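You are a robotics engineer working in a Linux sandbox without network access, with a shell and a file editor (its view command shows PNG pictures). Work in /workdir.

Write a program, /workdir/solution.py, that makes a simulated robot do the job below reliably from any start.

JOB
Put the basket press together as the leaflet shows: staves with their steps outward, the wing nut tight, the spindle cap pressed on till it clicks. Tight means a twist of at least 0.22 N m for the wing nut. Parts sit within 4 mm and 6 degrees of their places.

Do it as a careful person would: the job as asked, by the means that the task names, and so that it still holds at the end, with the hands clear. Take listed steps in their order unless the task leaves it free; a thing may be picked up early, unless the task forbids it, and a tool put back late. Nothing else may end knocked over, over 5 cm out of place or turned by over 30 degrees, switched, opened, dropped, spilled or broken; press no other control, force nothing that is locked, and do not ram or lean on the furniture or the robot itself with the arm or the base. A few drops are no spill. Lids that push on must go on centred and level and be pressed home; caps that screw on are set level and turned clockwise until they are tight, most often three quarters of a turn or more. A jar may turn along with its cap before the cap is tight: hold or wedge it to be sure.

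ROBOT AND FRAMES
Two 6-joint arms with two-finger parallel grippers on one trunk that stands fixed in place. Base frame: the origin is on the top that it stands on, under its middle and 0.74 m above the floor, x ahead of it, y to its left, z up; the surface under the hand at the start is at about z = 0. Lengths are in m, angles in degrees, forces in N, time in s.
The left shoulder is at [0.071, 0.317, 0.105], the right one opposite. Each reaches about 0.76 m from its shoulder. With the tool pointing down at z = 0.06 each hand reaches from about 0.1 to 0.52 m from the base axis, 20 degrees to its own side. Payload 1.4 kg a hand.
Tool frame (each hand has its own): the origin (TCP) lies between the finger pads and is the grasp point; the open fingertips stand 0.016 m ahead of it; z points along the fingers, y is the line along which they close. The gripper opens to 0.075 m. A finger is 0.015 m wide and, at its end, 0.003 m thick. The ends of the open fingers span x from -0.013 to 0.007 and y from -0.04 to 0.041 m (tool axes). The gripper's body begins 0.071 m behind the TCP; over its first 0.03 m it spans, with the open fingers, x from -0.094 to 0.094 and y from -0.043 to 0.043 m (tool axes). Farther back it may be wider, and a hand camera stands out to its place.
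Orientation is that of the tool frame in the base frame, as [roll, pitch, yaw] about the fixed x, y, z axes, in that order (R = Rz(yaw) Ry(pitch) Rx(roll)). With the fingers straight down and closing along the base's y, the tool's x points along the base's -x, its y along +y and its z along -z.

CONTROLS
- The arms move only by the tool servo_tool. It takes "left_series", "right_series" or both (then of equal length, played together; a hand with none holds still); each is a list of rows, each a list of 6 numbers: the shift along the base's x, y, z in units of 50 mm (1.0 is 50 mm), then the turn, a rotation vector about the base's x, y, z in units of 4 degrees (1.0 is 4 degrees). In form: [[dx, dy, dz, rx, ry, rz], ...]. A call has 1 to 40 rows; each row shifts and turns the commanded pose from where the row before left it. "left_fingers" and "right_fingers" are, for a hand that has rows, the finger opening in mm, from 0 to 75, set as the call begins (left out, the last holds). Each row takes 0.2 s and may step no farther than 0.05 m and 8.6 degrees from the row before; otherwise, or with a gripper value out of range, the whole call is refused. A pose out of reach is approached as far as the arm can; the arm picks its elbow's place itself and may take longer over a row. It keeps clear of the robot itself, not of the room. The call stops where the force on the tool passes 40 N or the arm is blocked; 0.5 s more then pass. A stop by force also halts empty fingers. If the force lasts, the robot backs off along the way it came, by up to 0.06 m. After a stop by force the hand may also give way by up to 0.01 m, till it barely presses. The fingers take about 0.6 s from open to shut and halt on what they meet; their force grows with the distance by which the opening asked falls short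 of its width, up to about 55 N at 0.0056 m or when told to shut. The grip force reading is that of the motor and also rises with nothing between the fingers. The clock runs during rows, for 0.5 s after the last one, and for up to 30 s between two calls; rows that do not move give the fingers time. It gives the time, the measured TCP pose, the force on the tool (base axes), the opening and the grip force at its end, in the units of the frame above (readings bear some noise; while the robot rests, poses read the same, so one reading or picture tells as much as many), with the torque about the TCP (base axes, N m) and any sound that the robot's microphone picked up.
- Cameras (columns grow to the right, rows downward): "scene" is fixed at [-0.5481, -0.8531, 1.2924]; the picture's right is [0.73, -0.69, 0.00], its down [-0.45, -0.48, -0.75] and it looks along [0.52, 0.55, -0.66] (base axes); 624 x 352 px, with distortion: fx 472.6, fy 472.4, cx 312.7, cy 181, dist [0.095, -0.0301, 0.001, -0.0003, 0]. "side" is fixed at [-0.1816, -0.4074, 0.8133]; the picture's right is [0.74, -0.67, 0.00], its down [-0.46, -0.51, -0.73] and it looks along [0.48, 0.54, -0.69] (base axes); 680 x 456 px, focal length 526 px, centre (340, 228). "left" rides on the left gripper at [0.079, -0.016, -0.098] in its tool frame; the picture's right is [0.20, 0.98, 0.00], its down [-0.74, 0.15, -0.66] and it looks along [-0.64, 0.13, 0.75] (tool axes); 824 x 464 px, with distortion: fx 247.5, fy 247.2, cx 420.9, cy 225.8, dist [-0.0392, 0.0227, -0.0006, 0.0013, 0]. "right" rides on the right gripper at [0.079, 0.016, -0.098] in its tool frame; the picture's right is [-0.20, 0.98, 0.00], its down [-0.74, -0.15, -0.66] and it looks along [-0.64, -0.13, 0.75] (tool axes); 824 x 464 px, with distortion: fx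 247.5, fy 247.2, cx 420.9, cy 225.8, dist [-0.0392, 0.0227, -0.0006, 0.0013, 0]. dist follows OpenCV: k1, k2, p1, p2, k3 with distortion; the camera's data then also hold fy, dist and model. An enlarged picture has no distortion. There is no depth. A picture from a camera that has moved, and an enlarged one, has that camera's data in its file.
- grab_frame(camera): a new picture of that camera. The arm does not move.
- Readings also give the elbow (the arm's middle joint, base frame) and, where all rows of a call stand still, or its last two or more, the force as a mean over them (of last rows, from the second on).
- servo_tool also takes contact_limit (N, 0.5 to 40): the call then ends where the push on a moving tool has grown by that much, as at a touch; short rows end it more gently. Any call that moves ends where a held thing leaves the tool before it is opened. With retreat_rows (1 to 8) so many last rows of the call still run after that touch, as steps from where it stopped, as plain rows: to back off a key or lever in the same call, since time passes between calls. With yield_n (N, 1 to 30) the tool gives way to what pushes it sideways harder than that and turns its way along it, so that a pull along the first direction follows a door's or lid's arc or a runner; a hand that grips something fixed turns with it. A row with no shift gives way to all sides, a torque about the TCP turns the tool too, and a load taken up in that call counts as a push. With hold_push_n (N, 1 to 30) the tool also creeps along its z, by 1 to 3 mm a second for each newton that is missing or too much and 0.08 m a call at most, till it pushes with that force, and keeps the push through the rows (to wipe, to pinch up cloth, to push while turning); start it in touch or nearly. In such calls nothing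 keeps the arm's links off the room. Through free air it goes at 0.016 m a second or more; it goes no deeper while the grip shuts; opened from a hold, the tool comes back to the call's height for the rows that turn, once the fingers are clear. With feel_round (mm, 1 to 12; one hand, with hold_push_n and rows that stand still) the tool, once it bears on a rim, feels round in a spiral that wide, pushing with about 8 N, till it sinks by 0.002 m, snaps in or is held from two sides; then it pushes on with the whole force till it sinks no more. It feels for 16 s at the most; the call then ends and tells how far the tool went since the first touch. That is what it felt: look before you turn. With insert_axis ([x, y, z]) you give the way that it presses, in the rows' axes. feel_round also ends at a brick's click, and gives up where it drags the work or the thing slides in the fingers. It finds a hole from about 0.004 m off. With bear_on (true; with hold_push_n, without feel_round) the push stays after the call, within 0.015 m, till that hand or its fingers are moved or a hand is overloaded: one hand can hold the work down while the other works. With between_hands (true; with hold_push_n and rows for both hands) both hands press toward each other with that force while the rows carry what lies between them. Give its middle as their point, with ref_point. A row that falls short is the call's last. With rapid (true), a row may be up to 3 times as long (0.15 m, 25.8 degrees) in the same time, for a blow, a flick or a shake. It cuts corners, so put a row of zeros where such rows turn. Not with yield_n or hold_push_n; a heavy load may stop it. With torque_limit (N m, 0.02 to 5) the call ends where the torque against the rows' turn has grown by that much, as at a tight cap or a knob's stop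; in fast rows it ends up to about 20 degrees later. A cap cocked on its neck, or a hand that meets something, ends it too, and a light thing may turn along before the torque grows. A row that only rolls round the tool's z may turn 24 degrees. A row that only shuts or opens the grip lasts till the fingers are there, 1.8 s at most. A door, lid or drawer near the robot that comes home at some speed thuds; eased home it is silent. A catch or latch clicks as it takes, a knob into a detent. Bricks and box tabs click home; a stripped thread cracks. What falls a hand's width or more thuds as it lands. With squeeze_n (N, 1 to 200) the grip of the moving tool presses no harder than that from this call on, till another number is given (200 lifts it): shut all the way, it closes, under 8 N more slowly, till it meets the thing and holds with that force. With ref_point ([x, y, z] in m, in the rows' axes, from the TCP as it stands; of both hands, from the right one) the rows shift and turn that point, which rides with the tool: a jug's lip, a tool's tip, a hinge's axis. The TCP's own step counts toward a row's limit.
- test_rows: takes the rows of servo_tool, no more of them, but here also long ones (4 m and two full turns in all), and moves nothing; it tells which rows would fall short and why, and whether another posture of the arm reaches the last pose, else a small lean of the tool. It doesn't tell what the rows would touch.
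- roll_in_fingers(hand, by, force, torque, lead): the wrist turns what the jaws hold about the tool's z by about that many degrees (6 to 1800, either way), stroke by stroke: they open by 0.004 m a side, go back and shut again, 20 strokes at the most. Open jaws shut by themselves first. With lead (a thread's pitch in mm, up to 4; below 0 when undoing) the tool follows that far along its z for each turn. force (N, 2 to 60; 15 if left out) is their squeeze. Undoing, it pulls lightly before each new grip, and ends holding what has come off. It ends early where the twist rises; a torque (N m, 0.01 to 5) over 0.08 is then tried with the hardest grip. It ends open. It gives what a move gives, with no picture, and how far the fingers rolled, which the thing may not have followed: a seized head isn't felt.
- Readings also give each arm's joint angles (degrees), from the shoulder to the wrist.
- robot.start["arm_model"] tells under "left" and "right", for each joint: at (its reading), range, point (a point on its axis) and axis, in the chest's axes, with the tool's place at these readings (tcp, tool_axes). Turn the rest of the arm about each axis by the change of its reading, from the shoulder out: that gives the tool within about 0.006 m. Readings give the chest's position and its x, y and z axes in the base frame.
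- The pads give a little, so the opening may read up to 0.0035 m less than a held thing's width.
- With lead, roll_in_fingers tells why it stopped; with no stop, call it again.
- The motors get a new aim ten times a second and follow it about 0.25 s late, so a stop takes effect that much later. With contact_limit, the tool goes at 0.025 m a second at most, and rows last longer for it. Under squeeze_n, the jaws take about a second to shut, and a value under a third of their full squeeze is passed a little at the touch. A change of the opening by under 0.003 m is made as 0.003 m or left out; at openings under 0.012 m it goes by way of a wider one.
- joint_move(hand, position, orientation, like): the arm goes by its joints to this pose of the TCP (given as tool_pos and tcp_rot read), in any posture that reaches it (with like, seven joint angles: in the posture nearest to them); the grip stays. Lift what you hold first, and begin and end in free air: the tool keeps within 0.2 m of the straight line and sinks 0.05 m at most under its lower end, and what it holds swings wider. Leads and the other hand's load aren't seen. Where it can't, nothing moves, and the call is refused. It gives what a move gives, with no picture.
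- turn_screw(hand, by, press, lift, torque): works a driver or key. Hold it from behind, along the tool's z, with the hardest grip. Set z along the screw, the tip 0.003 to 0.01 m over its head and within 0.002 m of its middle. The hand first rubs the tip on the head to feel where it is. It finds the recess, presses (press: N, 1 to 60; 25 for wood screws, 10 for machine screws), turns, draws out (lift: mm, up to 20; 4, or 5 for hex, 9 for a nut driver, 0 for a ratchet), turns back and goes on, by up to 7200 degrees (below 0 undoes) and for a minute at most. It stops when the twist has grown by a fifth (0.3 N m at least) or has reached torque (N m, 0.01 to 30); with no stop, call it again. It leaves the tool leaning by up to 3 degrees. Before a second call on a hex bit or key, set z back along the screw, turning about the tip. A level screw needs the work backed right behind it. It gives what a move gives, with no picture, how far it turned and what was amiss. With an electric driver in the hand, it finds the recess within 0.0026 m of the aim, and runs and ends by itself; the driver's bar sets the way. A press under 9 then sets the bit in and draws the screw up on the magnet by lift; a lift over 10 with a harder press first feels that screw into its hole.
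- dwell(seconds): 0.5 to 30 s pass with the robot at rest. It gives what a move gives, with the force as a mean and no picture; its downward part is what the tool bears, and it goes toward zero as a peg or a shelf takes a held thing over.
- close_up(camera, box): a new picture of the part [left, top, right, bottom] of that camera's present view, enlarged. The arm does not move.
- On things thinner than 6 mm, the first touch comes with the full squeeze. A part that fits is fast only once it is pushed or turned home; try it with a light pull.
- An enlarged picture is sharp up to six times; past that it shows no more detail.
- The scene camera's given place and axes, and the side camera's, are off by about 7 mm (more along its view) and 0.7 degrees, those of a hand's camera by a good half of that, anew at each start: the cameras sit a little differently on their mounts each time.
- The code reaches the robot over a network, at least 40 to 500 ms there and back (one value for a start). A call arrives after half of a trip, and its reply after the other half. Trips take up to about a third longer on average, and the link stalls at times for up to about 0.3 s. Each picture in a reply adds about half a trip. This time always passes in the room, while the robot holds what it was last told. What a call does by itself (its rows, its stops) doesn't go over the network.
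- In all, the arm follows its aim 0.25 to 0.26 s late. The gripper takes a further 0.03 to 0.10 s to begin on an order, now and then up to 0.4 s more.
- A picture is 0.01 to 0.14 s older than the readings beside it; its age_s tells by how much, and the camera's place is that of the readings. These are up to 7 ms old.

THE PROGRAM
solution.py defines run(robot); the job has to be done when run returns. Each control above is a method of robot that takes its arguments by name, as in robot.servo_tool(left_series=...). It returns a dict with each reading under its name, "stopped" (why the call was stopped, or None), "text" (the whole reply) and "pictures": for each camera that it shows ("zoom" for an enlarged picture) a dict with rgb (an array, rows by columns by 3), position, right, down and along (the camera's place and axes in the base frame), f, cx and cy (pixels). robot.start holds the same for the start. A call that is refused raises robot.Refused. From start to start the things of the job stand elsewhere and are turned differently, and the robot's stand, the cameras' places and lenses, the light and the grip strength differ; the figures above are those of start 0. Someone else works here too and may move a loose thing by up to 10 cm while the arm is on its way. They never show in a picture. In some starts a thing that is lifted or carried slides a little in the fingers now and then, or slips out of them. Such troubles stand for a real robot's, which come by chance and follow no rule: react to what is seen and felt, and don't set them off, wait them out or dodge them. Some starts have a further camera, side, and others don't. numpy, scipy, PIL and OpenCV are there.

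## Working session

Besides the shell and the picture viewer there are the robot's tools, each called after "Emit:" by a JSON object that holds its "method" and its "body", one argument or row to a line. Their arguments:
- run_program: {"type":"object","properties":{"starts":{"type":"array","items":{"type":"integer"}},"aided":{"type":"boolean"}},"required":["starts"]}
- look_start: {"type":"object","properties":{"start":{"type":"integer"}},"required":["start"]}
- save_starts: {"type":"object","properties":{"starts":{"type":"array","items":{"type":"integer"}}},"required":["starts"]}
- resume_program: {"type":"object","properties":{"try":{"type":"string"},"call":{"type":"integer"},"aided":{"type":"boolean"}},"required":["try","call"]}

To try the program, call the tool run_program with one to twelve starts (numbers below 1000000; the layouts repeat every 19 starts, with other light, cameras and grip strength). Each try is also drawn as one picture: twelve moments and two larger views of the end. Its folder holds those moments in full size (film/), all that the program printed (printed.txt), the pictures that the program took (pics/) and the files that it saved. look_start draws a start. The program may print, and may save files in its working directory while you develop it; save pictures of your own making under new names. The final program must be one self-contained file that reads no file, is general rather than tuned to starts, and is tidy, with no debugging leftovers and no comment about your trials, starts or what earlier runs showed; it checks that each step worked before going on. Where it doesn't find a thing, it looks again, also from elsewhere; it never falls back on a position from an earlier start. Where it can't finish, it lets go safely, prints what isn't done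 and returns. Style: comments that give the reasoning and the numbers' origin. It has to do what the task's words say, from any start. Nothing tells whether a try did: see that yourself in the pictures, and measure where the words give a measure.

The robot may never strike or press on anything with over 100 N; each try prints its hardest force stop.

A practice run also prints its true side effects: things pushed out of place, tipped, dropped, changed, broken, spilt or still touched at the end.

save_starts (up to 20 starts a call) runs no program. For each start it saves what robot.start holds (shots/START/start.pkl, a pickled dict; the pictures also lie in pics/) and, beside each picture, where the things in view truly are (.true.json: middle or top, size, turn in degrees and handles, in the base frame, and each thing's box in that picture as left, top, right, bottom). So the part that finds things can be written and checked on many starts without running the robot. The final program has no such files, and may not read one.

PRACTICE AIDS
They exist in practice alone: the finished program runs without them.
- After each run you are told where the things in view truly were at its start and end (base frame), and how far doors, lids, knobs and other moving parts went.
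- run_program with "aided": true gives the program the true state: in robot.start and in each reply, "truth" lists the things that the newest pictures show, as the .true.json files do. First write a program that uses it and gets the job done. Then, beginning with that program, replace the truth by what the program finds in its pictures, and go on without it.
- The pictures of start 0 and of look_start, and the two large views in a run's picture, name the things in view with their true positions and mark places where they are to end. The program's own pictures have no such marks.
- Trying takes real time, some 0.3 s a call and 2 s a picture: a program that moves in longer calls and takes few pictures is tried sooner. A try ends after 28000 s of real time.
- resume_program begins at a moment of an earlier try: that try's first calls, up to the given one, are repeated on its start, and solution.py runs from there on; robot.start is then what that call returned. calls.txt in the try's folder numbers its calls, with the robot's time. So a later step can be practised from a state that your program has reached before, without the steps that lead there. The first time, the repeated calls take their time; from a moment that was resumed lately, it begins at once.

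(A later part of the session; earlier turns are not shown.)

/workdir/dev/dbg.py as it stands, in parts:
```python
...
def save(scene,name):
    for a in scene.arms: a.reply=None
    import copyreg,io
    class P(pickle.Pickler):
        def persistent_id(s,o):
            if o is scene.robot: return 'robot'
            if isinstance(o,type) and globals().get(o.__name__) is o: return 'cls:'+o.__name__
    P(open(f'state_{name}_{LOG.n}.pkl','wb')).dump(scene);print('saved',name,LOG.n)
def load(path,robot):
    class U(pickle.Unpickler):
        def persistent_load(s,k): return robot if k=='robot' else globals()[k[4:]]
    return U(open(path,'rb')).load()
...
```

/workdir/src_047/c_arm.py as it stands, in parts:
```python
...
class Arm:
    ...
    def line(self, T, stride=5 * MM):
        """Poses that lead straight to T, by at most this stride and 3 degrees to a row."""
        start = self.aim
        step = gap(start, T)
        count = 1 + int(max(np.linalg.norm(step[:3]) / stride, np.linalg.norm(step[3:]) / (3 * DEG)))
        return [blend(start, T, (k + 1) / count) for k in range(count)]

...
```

View /workdir/dev/f312.png

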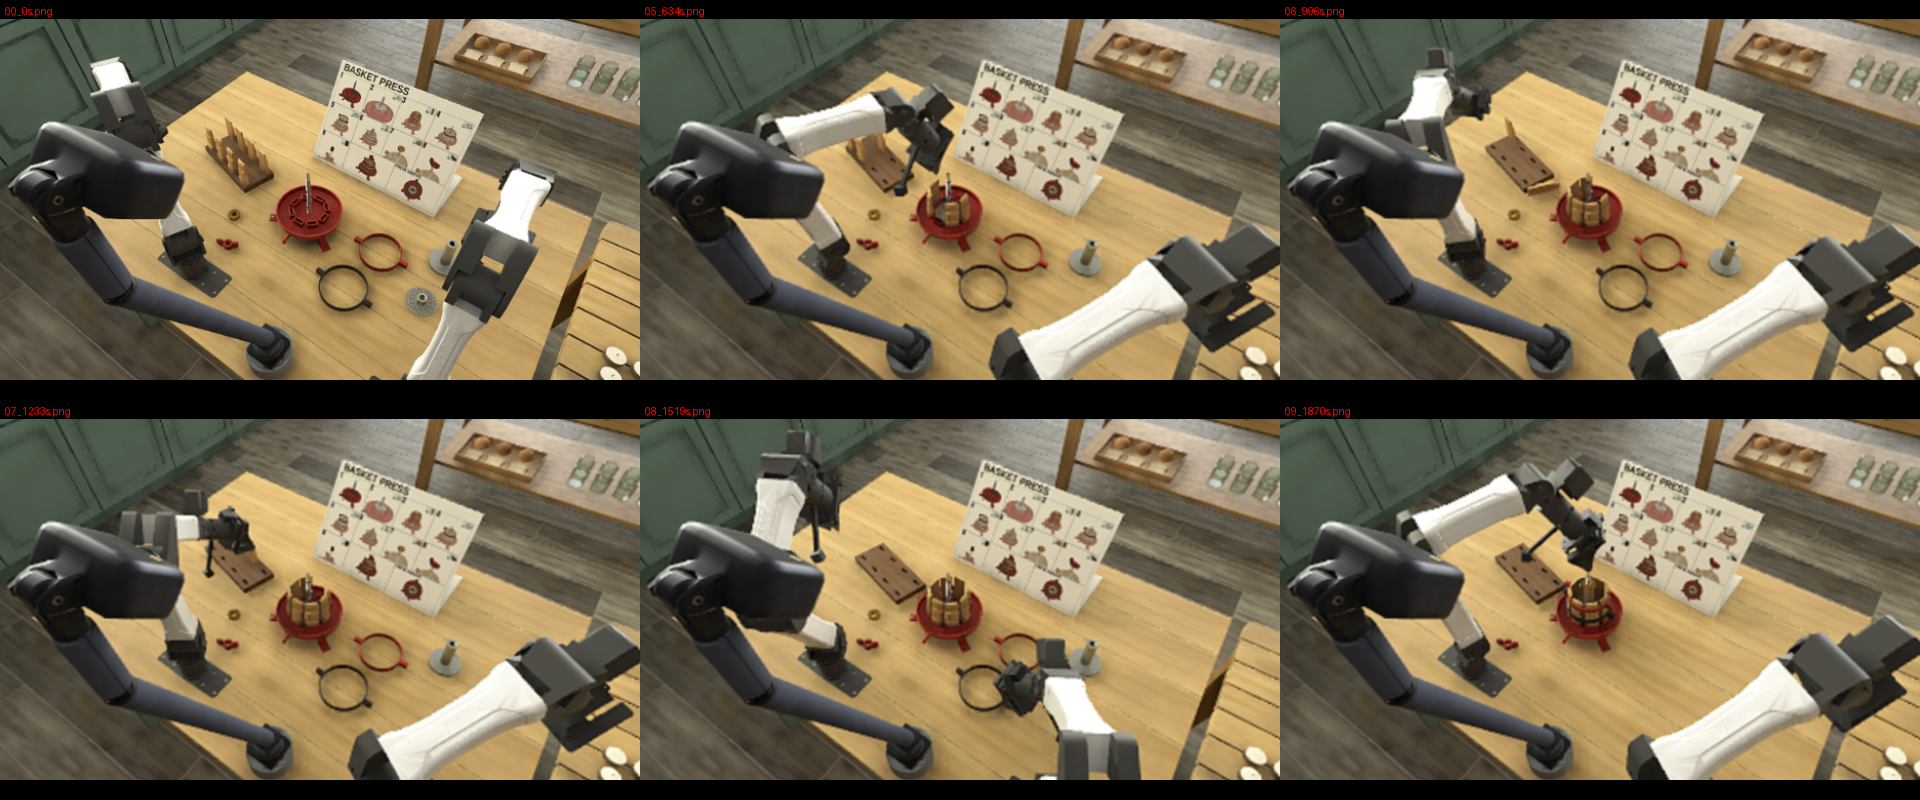

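```bash
cd /workdir; python3 - <<'E'
from PIL import Image, ImageDraw
import glob,os
fs=sorted(glob.glob('runs/047_start312/film/*.png'))
W=Image.new('RGB',(480*4,400*3))
for k,f in enumerate(fs):
    im=Image.open(f).convert('RGB').crop((185,110,305,210)).resize((480,400),Image.LANCZOS)
    d=ImageDraw.Draw(im); d.text((5,5),os.path.basename(f),fill=(255,0,0))
    for x in range(0,480,80): d.line([(x,0),(x,400)],fill=(0,255,255))
    for y in range(0,400,80): d.line([(0,y),(480,y)],fill=(0,255,255))
    W.paste(im,(480*(k%4),400*(k//4)))
W.save('dev/f312b.png')
E
awk '$2>880 && $2<1530' runs/047_start312/calls.txt | grep -vc xxx; awk '$2>880 && $2<1530' runs/047_start312/calls.txt | grep -E 'close_up|grab' | tr '\n' ';'
```

```text
238
378 887.1 s close_up;383 895.9 s close_up;386 916.3 s close_up;389 920.8 s close_up;393 932.9 s close_up;397 963.8 s close_up;400 967.6 s close_up;403 976.0 s close_up;406 999.0 s close_up;410 1009.4 s close_up;413 1014.1 s close_up;416 1036.2 s close_up;421 1046.3 s close_up;426 1056.1 s close_up;429 1077.2 s close_up;433 1088.1 s close_up;443 1117.3 s close_up;446 1125.9 s close_up;455 1142.7 s close_up;459 1152.7 s close_up;468 1176.5 s close_up;472 1189.1 s close_up;476 1200.3 s close_up;484 1214.4 s close_up;489 1224.6 s close_up;499 1249.0 s close_up;500 1250.1 s close_up;503 1257.8 s close_up;504 1259.1 s close_up;536 1343.5 s close_up;540 1356.0 s close_up;543 1363.9 s close_up;568 1425.4 s close_up;573 1434.2 s close_up;583 1460.3 s close_up;587 1473.3 s close_up;590 1481.3 s close_up;598 1495.6 s close_up;605 1509.5 s close_up;
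```

View /workdir/dev/f312b.png

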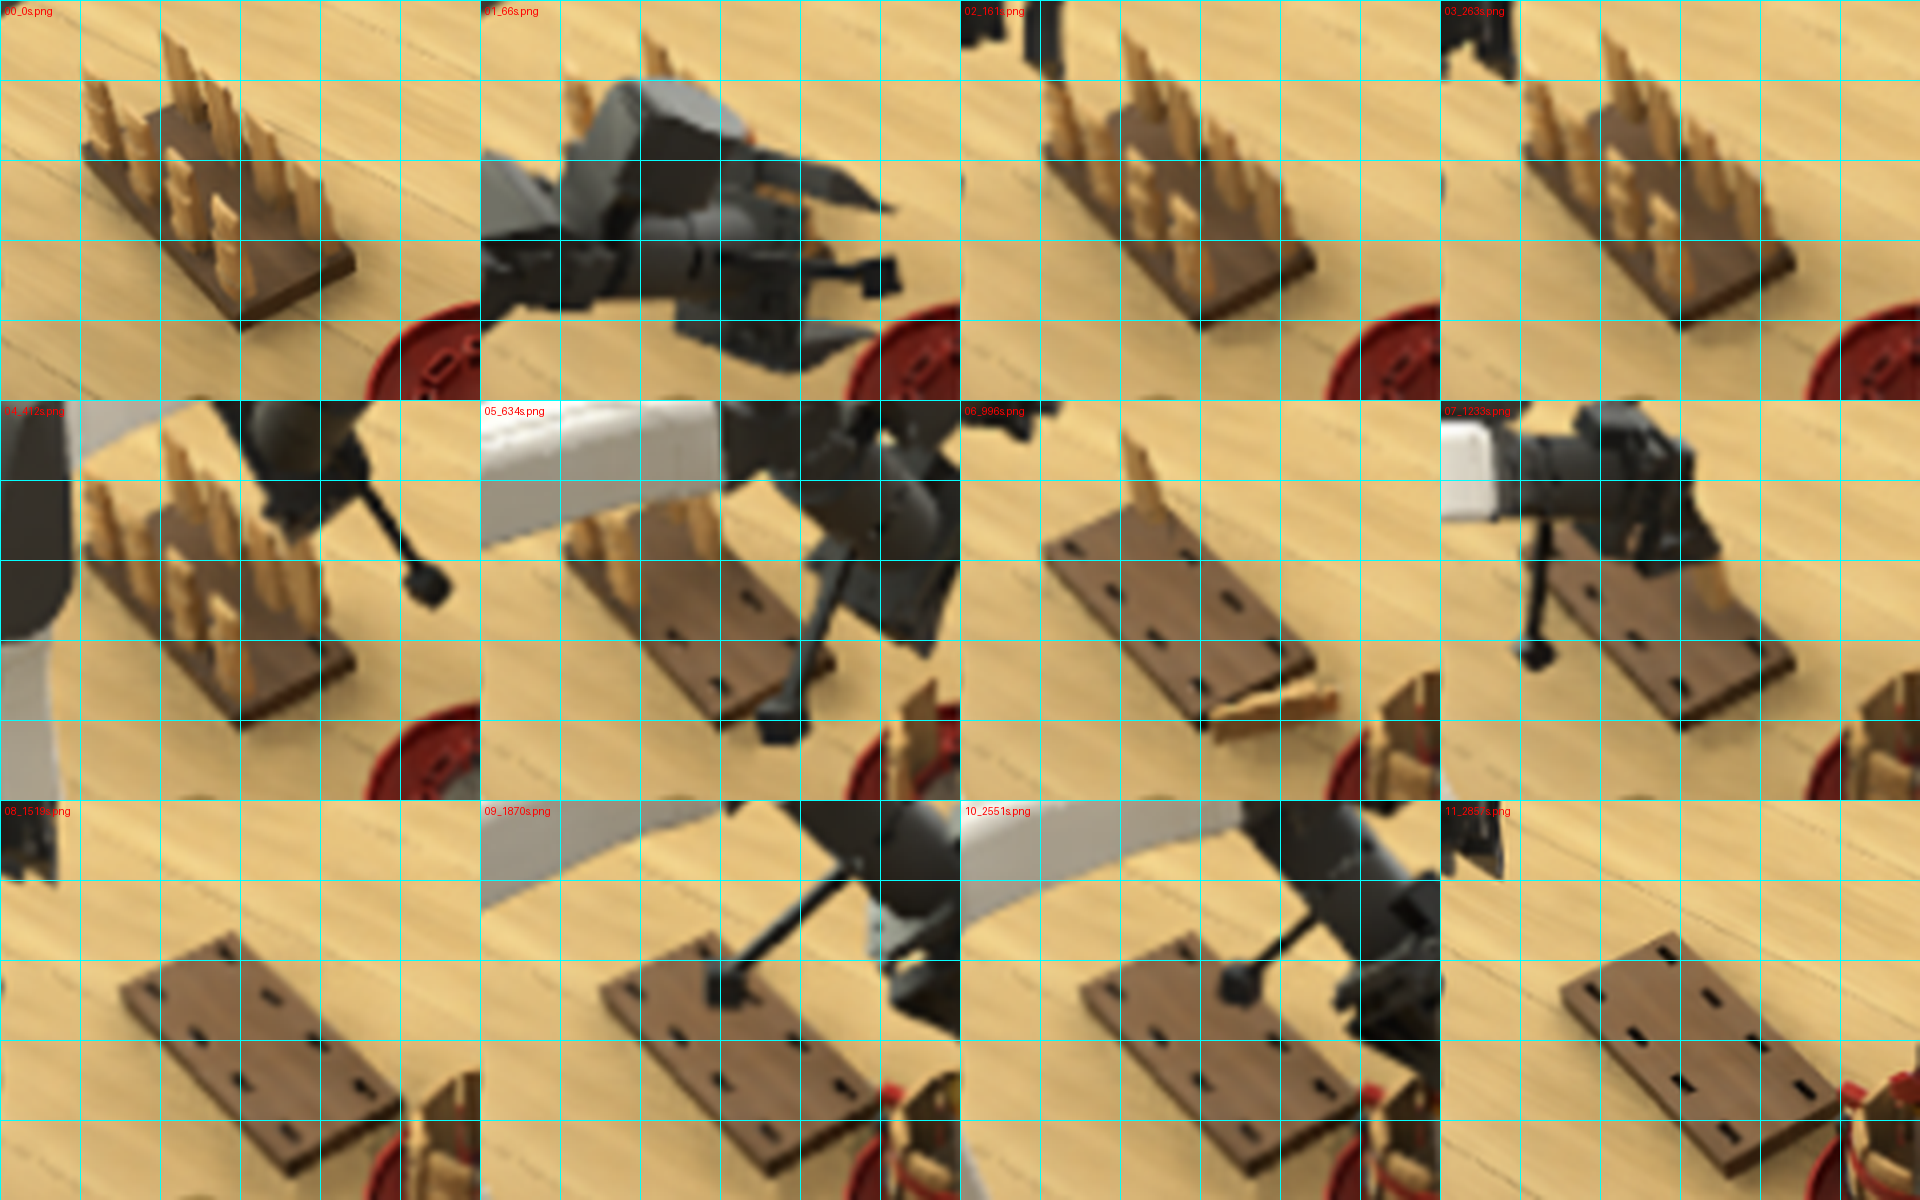

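```bash
cd /workdir; python3 - <<'E'
from PIL import Image, ImageDraw
import glob,os
ns=[486,497,513,544,555,556,559,560,593,597,600,626,631,642,646,657]
W=Image.new('RGB',(480*4,360*4))
for k,n in enumerate(ns):
    f='runs/047_start312/pics/%03d_zoom.png'%n
    im=Image.open(f).convert('RGB'); im.thumbnail((480,360))
    d=ImageDraw.Draw(im); d.text((5,5),str(n),fill=(255,0,0))
    W.paste(im,(480*(k%4),360*(k//4)))
W.save('dev/f312c.png')
E
sed -n 484,606p runs/047_start312/calls.txt | awk '{printf "%s %s %s; ", $1,$2,$4}'
```

```text
484 1214.4 close_up; 485 1216.2 servo_tool; 486 1219.1 servo_tool; 487 1219.7 test_rows; 488 1224.5 servo_tool; 489 1224.6 close_up; 490 1225.1 test_rows; 491 1230.1 servo_tool; 492 1233.3 servo_tool; 493 1236.9 servo_tool; 494 1238.7 servo_tool; 495 1243.7 servo_tool; 496 1246.9 servo_tool; 497 1247.1 test_rows; 498 1248.9 servo_tool; 499 1249.0 close_up; 500 1250.1 close_up; 501 1254.5 servo_tool; 502 1257.7 servo_tool; 503 1257.8 close_up; 504 1259.1 close_up; 505 1261.5 servo_tool; 506 1264.3 servo_tool; 507 1267.1 servo_tool; 508 1269.9 servo_tool; 509 1272.7 servo_tool; 510 1275.5 servo_tool; 511 1278.3 servo_tool; 512 1281.1 servo_tool; 513 1283.9 servo_tool; 514 1286.7 servo_tool; 515 1289.5 servo_tool; 516 1292.3 servo_tool; 517 1295.1 servo_tool; 518 1297.9 servo_tool; 519 1300.7 servo_tool; 520 1303.5 servo_tool; 521 1306.2 servo_tool; 522 1309.0 servo_tool; 523 1311.8 servo_tool; 524 1314.6 servo_tool; 525 1317.4 servo_tool; 526 1320.2 servo_tool; 527 1323.0 servo_tool; 528 1325.8 servo_tool; 529 1328.6 servo_tool; 530 1331.4 servo_tool; 531 1334.2 servo_tool; 532 1337.0 servo_tool; 533 1339.8 servo_tool; 534 1341.8 servo_tool; 535 1343.5 servo_tool; 536 1343.5 close_up; 537 1349.5 servo_tool; 538 1352.7 servo_tool; 539 1355.9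 servo_tool; 540 1356.0 close_up; 541 1360.6 servo_tool; 542 1363.8 servo_tool; 543 1363.9 close_up; 544 1367.0 servo_tool; 545 1369.8 servo_tool; 546 1372.5 servo_tool; 547 1375.3 servo_tool; 548 1378.1 servo_tool; 549 1380.9 servo_tool; 550 1383.7 servo_tool; 551 1386.5 servo_tool; 552 1389.3 servo_tool; 553 1392.1 servo_tool; 554 1394.9 servo_tool; 555 1397.7 servo_tool; 556 1400.5 servo_tool; 557 1403.3 servo_tool; 558 1406.1 servo_tool; 559 1408.9 servo_tool; 560 1411.7 servo_tool; 561 1414.5 servo_tool; 562 1416.5 servo_tool; 563 1418.5 servo_tool; 564 1420.5 servo_tool; 565 1421.7 servo_tool; 566 1423.5 servo_tool; 567 1425.3 servo_tool; 568 1425.4 close_up; 569 1427.5 servo_tool; 570 1429.3 servo_tool; 571 1429.8 test_rows; 572 1434.2 servo_tool; 573 1434.2 close_up; 574 1434.8 test_rows; 575 1439.6 servo_tool; 576 1442.8 servo_tool; 577 1446.4 servo_tool; 578 1449.6 servo_tool; 579 1451.4 servo_tool; 580 1456.5 servo_tool; 581 1456.8 test_rows; 582 1460.2 servo_tool; 583 1460.3 close_up; 584 1466.8 servo_tool; 585 1470.0 servo_tool; 586 1473.2 servo_tool; 587 1473.3 close_up; 588 1478.0 servo_tool; 589 1481.2 servo_tool; 590 1481.3 close_up; 591 1484.5 servo_tool; 592 1486.6 servo_tool; 593 1488.6 servo_tool; 594 1490.6 servo_tool; 595 1491.8 servo_tool; 596 1493.6 servo_tool; 597 1495.5 servo_tool; 598 1495.6 close_up; 599 1497.4 servo_tool; 600 1497.8 test_rows; 601 1502.6 servo_tool; 602 1504.6 servo_tool; 603 1504.8 test_rows; 604 1509.4 servo_tool; 605 1509.5 close_up; 606 1511.8 test_rows; 
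```

View /workdir/dev/f312c.png

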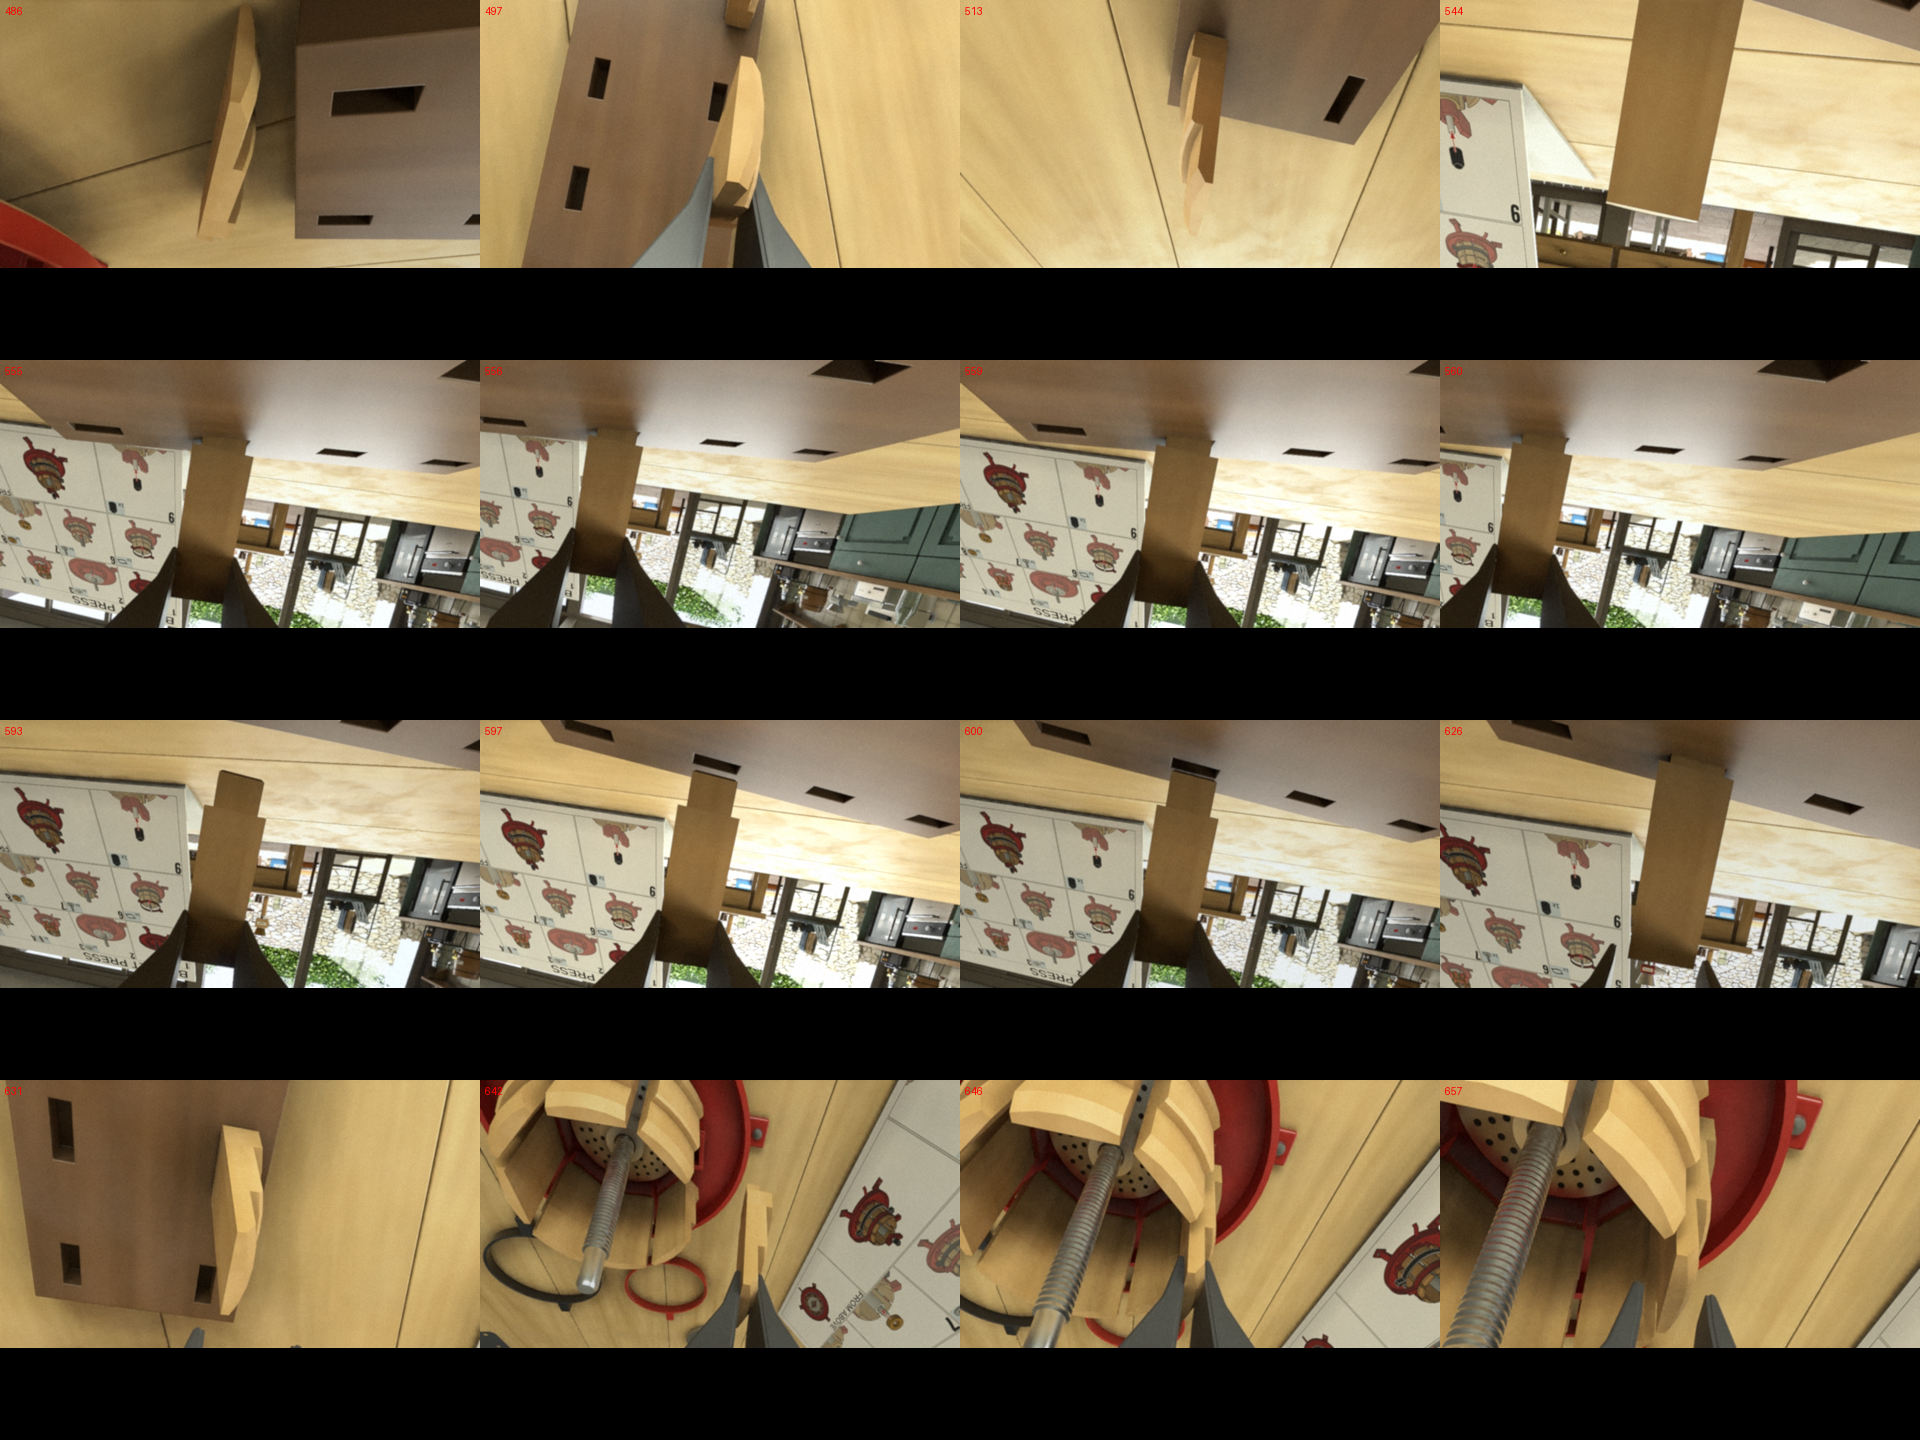

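```bash
cd /workdir; python3 - <<'E'
from PIL import Image, ImageDraw
import json, numpy as np
ns=[544,555,559,593,597,626]
W=Image.new('RGB',(824*2,464*3))
for k,n in enumerate(ns):
    f='runs/047_start312/pics/%03d_zoom'%n
    im=Image.open(f+'.png').convert('RGB'); print(n,im.size,{a:b for a,b in json.load(open(f+'.json')).items() if a in('position','along','down','f')}); im.thumbnail((824,464))
    d=ImageDraw.Draw(im); d.text((5,5),str(n),fill=(255,0,0))
    W.paste(im,(824*(k%2),464*(k//2)))
W.save('dev/f312d.png')
E
ls src_047; grep -n "^def \|^class \|^    def " solution.py | sed -n 1,400p
```

```text
544 (824, 460) {'position': [0.3028, 0.4443, 0.1276], 'down': [-0.1029, 0.184, 0.9775], 'along': [0.9776, -0.163, 0.1336], 'f': 659.6}
555 (824, 460) {'position': [0.2826, 0.3905, 0.1075], 'down': [-0.1266, 0.1839, 0.9747], 'along': [0.971, -0.1776, 0.1597], 'f': 427.0}
559 (824, 460) {'position': [0.2803, 0.3874, 0.0879], 'down': [-0.1369, 0.1835, 0.9734], 'along': [0.9715, -0.1672, 0.1681], 'f': 433.7}
593 (824, 460) {'position': [0.294, 0.3947, 0.0966], 'down': [-0.2038, 0.1582, 0.9662], 'along': [0.9557, -0.1821, 0.2315], 'f': 433.6}
597 (824, 460) {'position': [0.2795, 0.3872, 0.0874], 'down': [-0.1377, 0.1939, 0.9713], 'along': [0.9731, -0.1561, 0.1692], 'f': 433.7}
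626 (824, 460) {'position': [0.2826, 0.3851, 0.0876], 'down': [-0.1456, 0.1936, 0.9703], 'along': [0.9717, -0.1562, 0.177], 'f': 515.6}
0_head.py
a_geo.py
b_parts.py
c_arm.py
d_scene.py
e_find.py
e_search.py
e_tumble.py
f_plan.py
g_handle.py
h_fasten.py
i_job.py
27:class Trouble(Exception):
31:class Impasse(Trouble):
39:def turn(vector):
43:def turn_vector(R):
47:def pose(R=None, p=(0, 0, 0)):
55:def shift(x=0.0, y=0.0, z=0.0):
59:def rot_x(degrees):
63:def rot_y(degrees):
67:def rot_z(degrees):
71:def inverse(T):
75:def apply(T, points):
79:def unit(v):
84:def yaw_of(T):
88:def tilt_of(T):
92:def wrap(degrees, period=360.0):
96:def upright(T):
101:def about(point, vector):
106:def blend(A, B, t):
112:def gap(A, B):
117:def moved(T, step):
126:def sample_count(length):
130:class Shape:
133:    def __init__(self):
141:    def _edges(self, points, tangents):
145:    def lines(self, corners, closed=False):
152:    def arc(self, r, z, centre=(0, 0), span=math.pi):
158:    def lathe(self, profile):
166:    def tube(self, inner, outer, z0, z1):
171:    def solid(self, corners):
176:    def prism(self, near, far, edges=True):
185:    def box(self, x, y, z, edges=True):
189:    def add(self, other, T):
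195:    def edges_from(self, eye):
211:    def hides(self, eye, points, skin=0.08 * MM):
237:    def distance(self, points):
255:class Link:
262:    def __init__(self, T, spread=None):
269:    def offset(self):
274:def chain_pose(chain):
281:class Item:
284:    def __init__(self, shape, *chain, fitted=True, margin=0.0):
288:class View:
291:    def __init__(self, picture, chain, items=()):
298:    def pixels(self, local):
312:    def project(self, points):
315:    def scale(self, point):
319:    def traces(self):
348:class Trace:
351:    def __init__(self, view, item, points, at, along):
357:    def search(self, radius):
377:    def match(self, sigma):
389:    def gradient(self):
395:    def rows(self, slots):
409:    def scale(self):
416:class Fit:
422:    def __init__(self, views, widths=(2.0, 1.0, 0.5, 0.25)):
439:    def step(self):
456:    def seen(self, *items):
460:    def score(self, *items):
465:    def evidence(self):
470:def best_fit(views, link, starts, widths=(2, 1, 0.5, 0.25), worth=Fit.score, margin=0):
486:def edge_maps(view, blur):
498:def sweep(view, maps, shape, T, offsets, free=None):
535:def rectangle(x, y, z):
539:def dish_shape(sockets=8):
558:def feet_shape():
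571:def press_shape():
577:def plate_shape(r, thickness, hub, height, mouth):
586:def hoop_shape(inner, outer, reach):
602:def ring_shape(r, height, bore):
609:def nut_shape():
619:def cap_shape():
627:def stave_shape():
632:    def front(r, y, z):
656:def rack_shape(slots=()):
675:def leaflet_shape():
690:def finger_shape(side):
701:def palm_shape():
712:def patch(corners, spacing):
721:def bunches(points, size=24):
730:def hand_skin(opening, camera_side):
761:def spins(axis, angles):
770:def tool_reading(reply, hand):
775:def camera_pose(picture):
780:class Linkage:
789:    def __init__(self, start, hand):
806:    def frames(self, q):
814:    def solve(self, T):
831:class Arm:
844:    def __init__(self, robot, hand):
858:    def bend(self, q):
868:    def ends(self):
873:    def frames(self, q):
878:    def solve(self, T):
882:    def guard(self, readings):
893:    def room(self, q):
899:    def true_angles(self, reading):
904:    def q(self):
908:    def T(self):
912:    def aim(self):
916:    def learn(self):
932:    def take_readings(self, reply):
939:    def rows(self, commands):
944:    def play(self, path, shake=0.0, fingers=None, **options):
971:    def paced(self, corners, pace):
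984:    def allows(self, corners):
994:    def glide(self, corners, **options):
1005:    def follow(self, poses, shake=0.0, **options):
1011:    def line(self, T, stride=5 * MM):
1018:    def settle(self, T, within=MM, way=()):
1042:    def grip(self, opening, **options):
1046:    def eased(self, poses, pivot):
1065:    def press(self, poses, force, shake):
1078:    def picture(self, points=None, margin=8 * MM):
1091:    def hand_items(self, link):
1097:    def calibrate_mount(self):
1117:    def balls(self, q):
1134:class Thing:
1137:    def __init__(self, name, shape, T=None, period=0):
1145:    def outline(self, T=None):
1148:    def middle(self, T=None):
1151:    def turns(self):
1155:    def resting(self, R):
1159:    def grounded(self, T):
1164:    def attitudes(self, step, R=np.eye(4)):
1170:def grid(x, y, pitch):
1176:def parked(arm, bearing=None):
1181:class Scene:
1185:    def __init__(self, robot):
1202:    def other(self, arm):
1205:    def placed(self, *but):
1208:    def clearance(self, arm, q, opening=None, skip=(), planning=False):
1246:    def waypoints(self, arm, ends, scatter, count):
1262:    def route(self, arm, goal):
1291:    def travel(self, arm, goal, **options):
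1296:    def park(self, arm, bearing=None):
1300:    def way_out(self, arm, T, straight=0.0, opening=None):
1323:    def viewpoints(self, arm, target, distances, heights=(35, 88), count=12000, most=250):
1336:    def view(self, arm, picture, hand=None, fitted=(), hidden=()):
1354:def free_pixels(view):
1367:def peaks(scores, count, apart):
1373:def locate_dish(pictures):
1391:def best_turn(view, item, period):
1401:def sight_press(scene, arm):
1449:def calibrate(scene, arm):
1474:def recentre(scene):
1484:def find_press(scene):
1523:def measure(scene, arm, thing, T, doubt, swing=0, leaning=1.5, any_turn=False):
1548:def convincing(fit):
1553:def shows_all(fit, thing, eye):
1563:def inspect(scene, arm, part, doubt=0.012, any_turn=False):
1573:def showing(arm, cameras, spots):
1584:def guesses(view, thing, admits):
1609:def spot(scene, arm, picture, thing, admits):
1625:def search(scene, things, near, radius):
1630:    def around(point, reach):
1662:def match_leaflet(view, cards):
1679:def find_leaflet(scene):
1701:def find_kit(scene, parts):
1724:def chunks(array, size=4000):
1728:class Relief:
1733:    def __init__(self, scene, middle, reach):
1749:    def read(self, field, points):
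1754:    def shade(self, eye):
1760:class Tumbler:
1763:    def __init__(self, part, relief, random):
1783:    def rest(self, poses):
1790:    def jiggled(self, poses, slide, swing):
1798:    def fall(self, places):
1810:    def likeness(self, poses, look, maps):
1824:class Look:
1827:    def __init__(self, scene, arm, picture, relief, target):
1844:    def maps(self, blur):
1851:def sift(tumbler, looks, poses, fineness):
1865:def best_of(part, looks, poses):
1879:def take_look(scene, looks, relief, target, reach, distances):
1898:def rummage(scene, part, middle, likely):
1927:def look_on_press(scene, part, likely):
1943:def see_rack(scene):
1963:def likely_poses(scene, part, seats):
1973:def find_again(scene, part, seats):
2006:class Grip:
2009:    def __init__(self, T, width, slack=0.015):
2013:def grips(width, leans, heights, at=0.0, azimuths=(0,), aside=0.0):
2029:class Part(Thing):
2032:    def __init__(self, name, shape, period, seat, grips, falls=(), spare=(), entry=SPINDLE_TOP, play=1.5):
2044:def hoop(name, inner, seat):
2052:def lying_grips(part, R, width, height, azimuths, offset):
2059:def rim_grips(r, thickness):
2065:def stave():
2080:def wing_nut():
2092:def kit():
2116:def strain(scene, arm, poses, heights, opening, skip):
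2135:def pick_strain(scene, arm, part, poses, opening, gone=(), rise=0.0):
2140:def place_strain(scene, arm, part, poses, width, seat):
2151:class Plan:
2154:    def __init__(self, strain, arm, part, grip, source, goal, drop=0.0, final=True):
2159:    def picking(self, scene):
2164:def on_press(scene, T):
2168:def rise_of(scene, part):
2173:def unblocked(scene, part, places):
2181:def resting_places(scene, part, fallen=False):
2197:def improvised(scene, part, count=12000):
2221:def best_carry(scene, part, seats, choice):
2254:def plan_carry(scene, part, seats):
2263:def plan_stave(scene, staves, seats):
2268:    def carries(some):
2298:def nearest_turn(part, T, like):
2304:def take_hold(scene, plan):
2347:def lift(scene, arm, T):
2363:def look_at_load(scene, arm, also=np.zeros((0, 3))):
2369:    def fitted(spread, starts):
2395:def look_at_base(scene, arm, base, close_up):
2413:def line_up(scene, arm, base, target):
2431:def foot_height(arm):
2435:def guided(arm):
2440:def dab(arm, T, rings):
2456:def lower(arm, top, depth, push):
2481:def release(scene, arm, part, place):
2495:def insert(scene, arm, base, seat, drop=0.0):
2514:def set_down(scene, arm, place):
2529:def put_aside(scene, arm):
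2542:def free_hand(scene, arm):
2566:def circling_strain(scene, arm, nut, grip, openings):
2572:def worst_ahead(costs, degrees):
2577:def wind(arm, nut, degrees, step, limit):
2593:def see_nut(scene, arm, nut):
2599:def run_down(scene, nut):
2640:def tighten(scene, nut, idle):
2666:def screw_nut(scene, nut):
2675:def press_home(arm):
2696:def seats_for(scene, part):
2706:def sits_at(part, seat):
2713:def seat_next(scene, parts):
2749:def persist(scene, step, what, rounds):
2766:def steps_of(parts):
2777:def run(robot):
```

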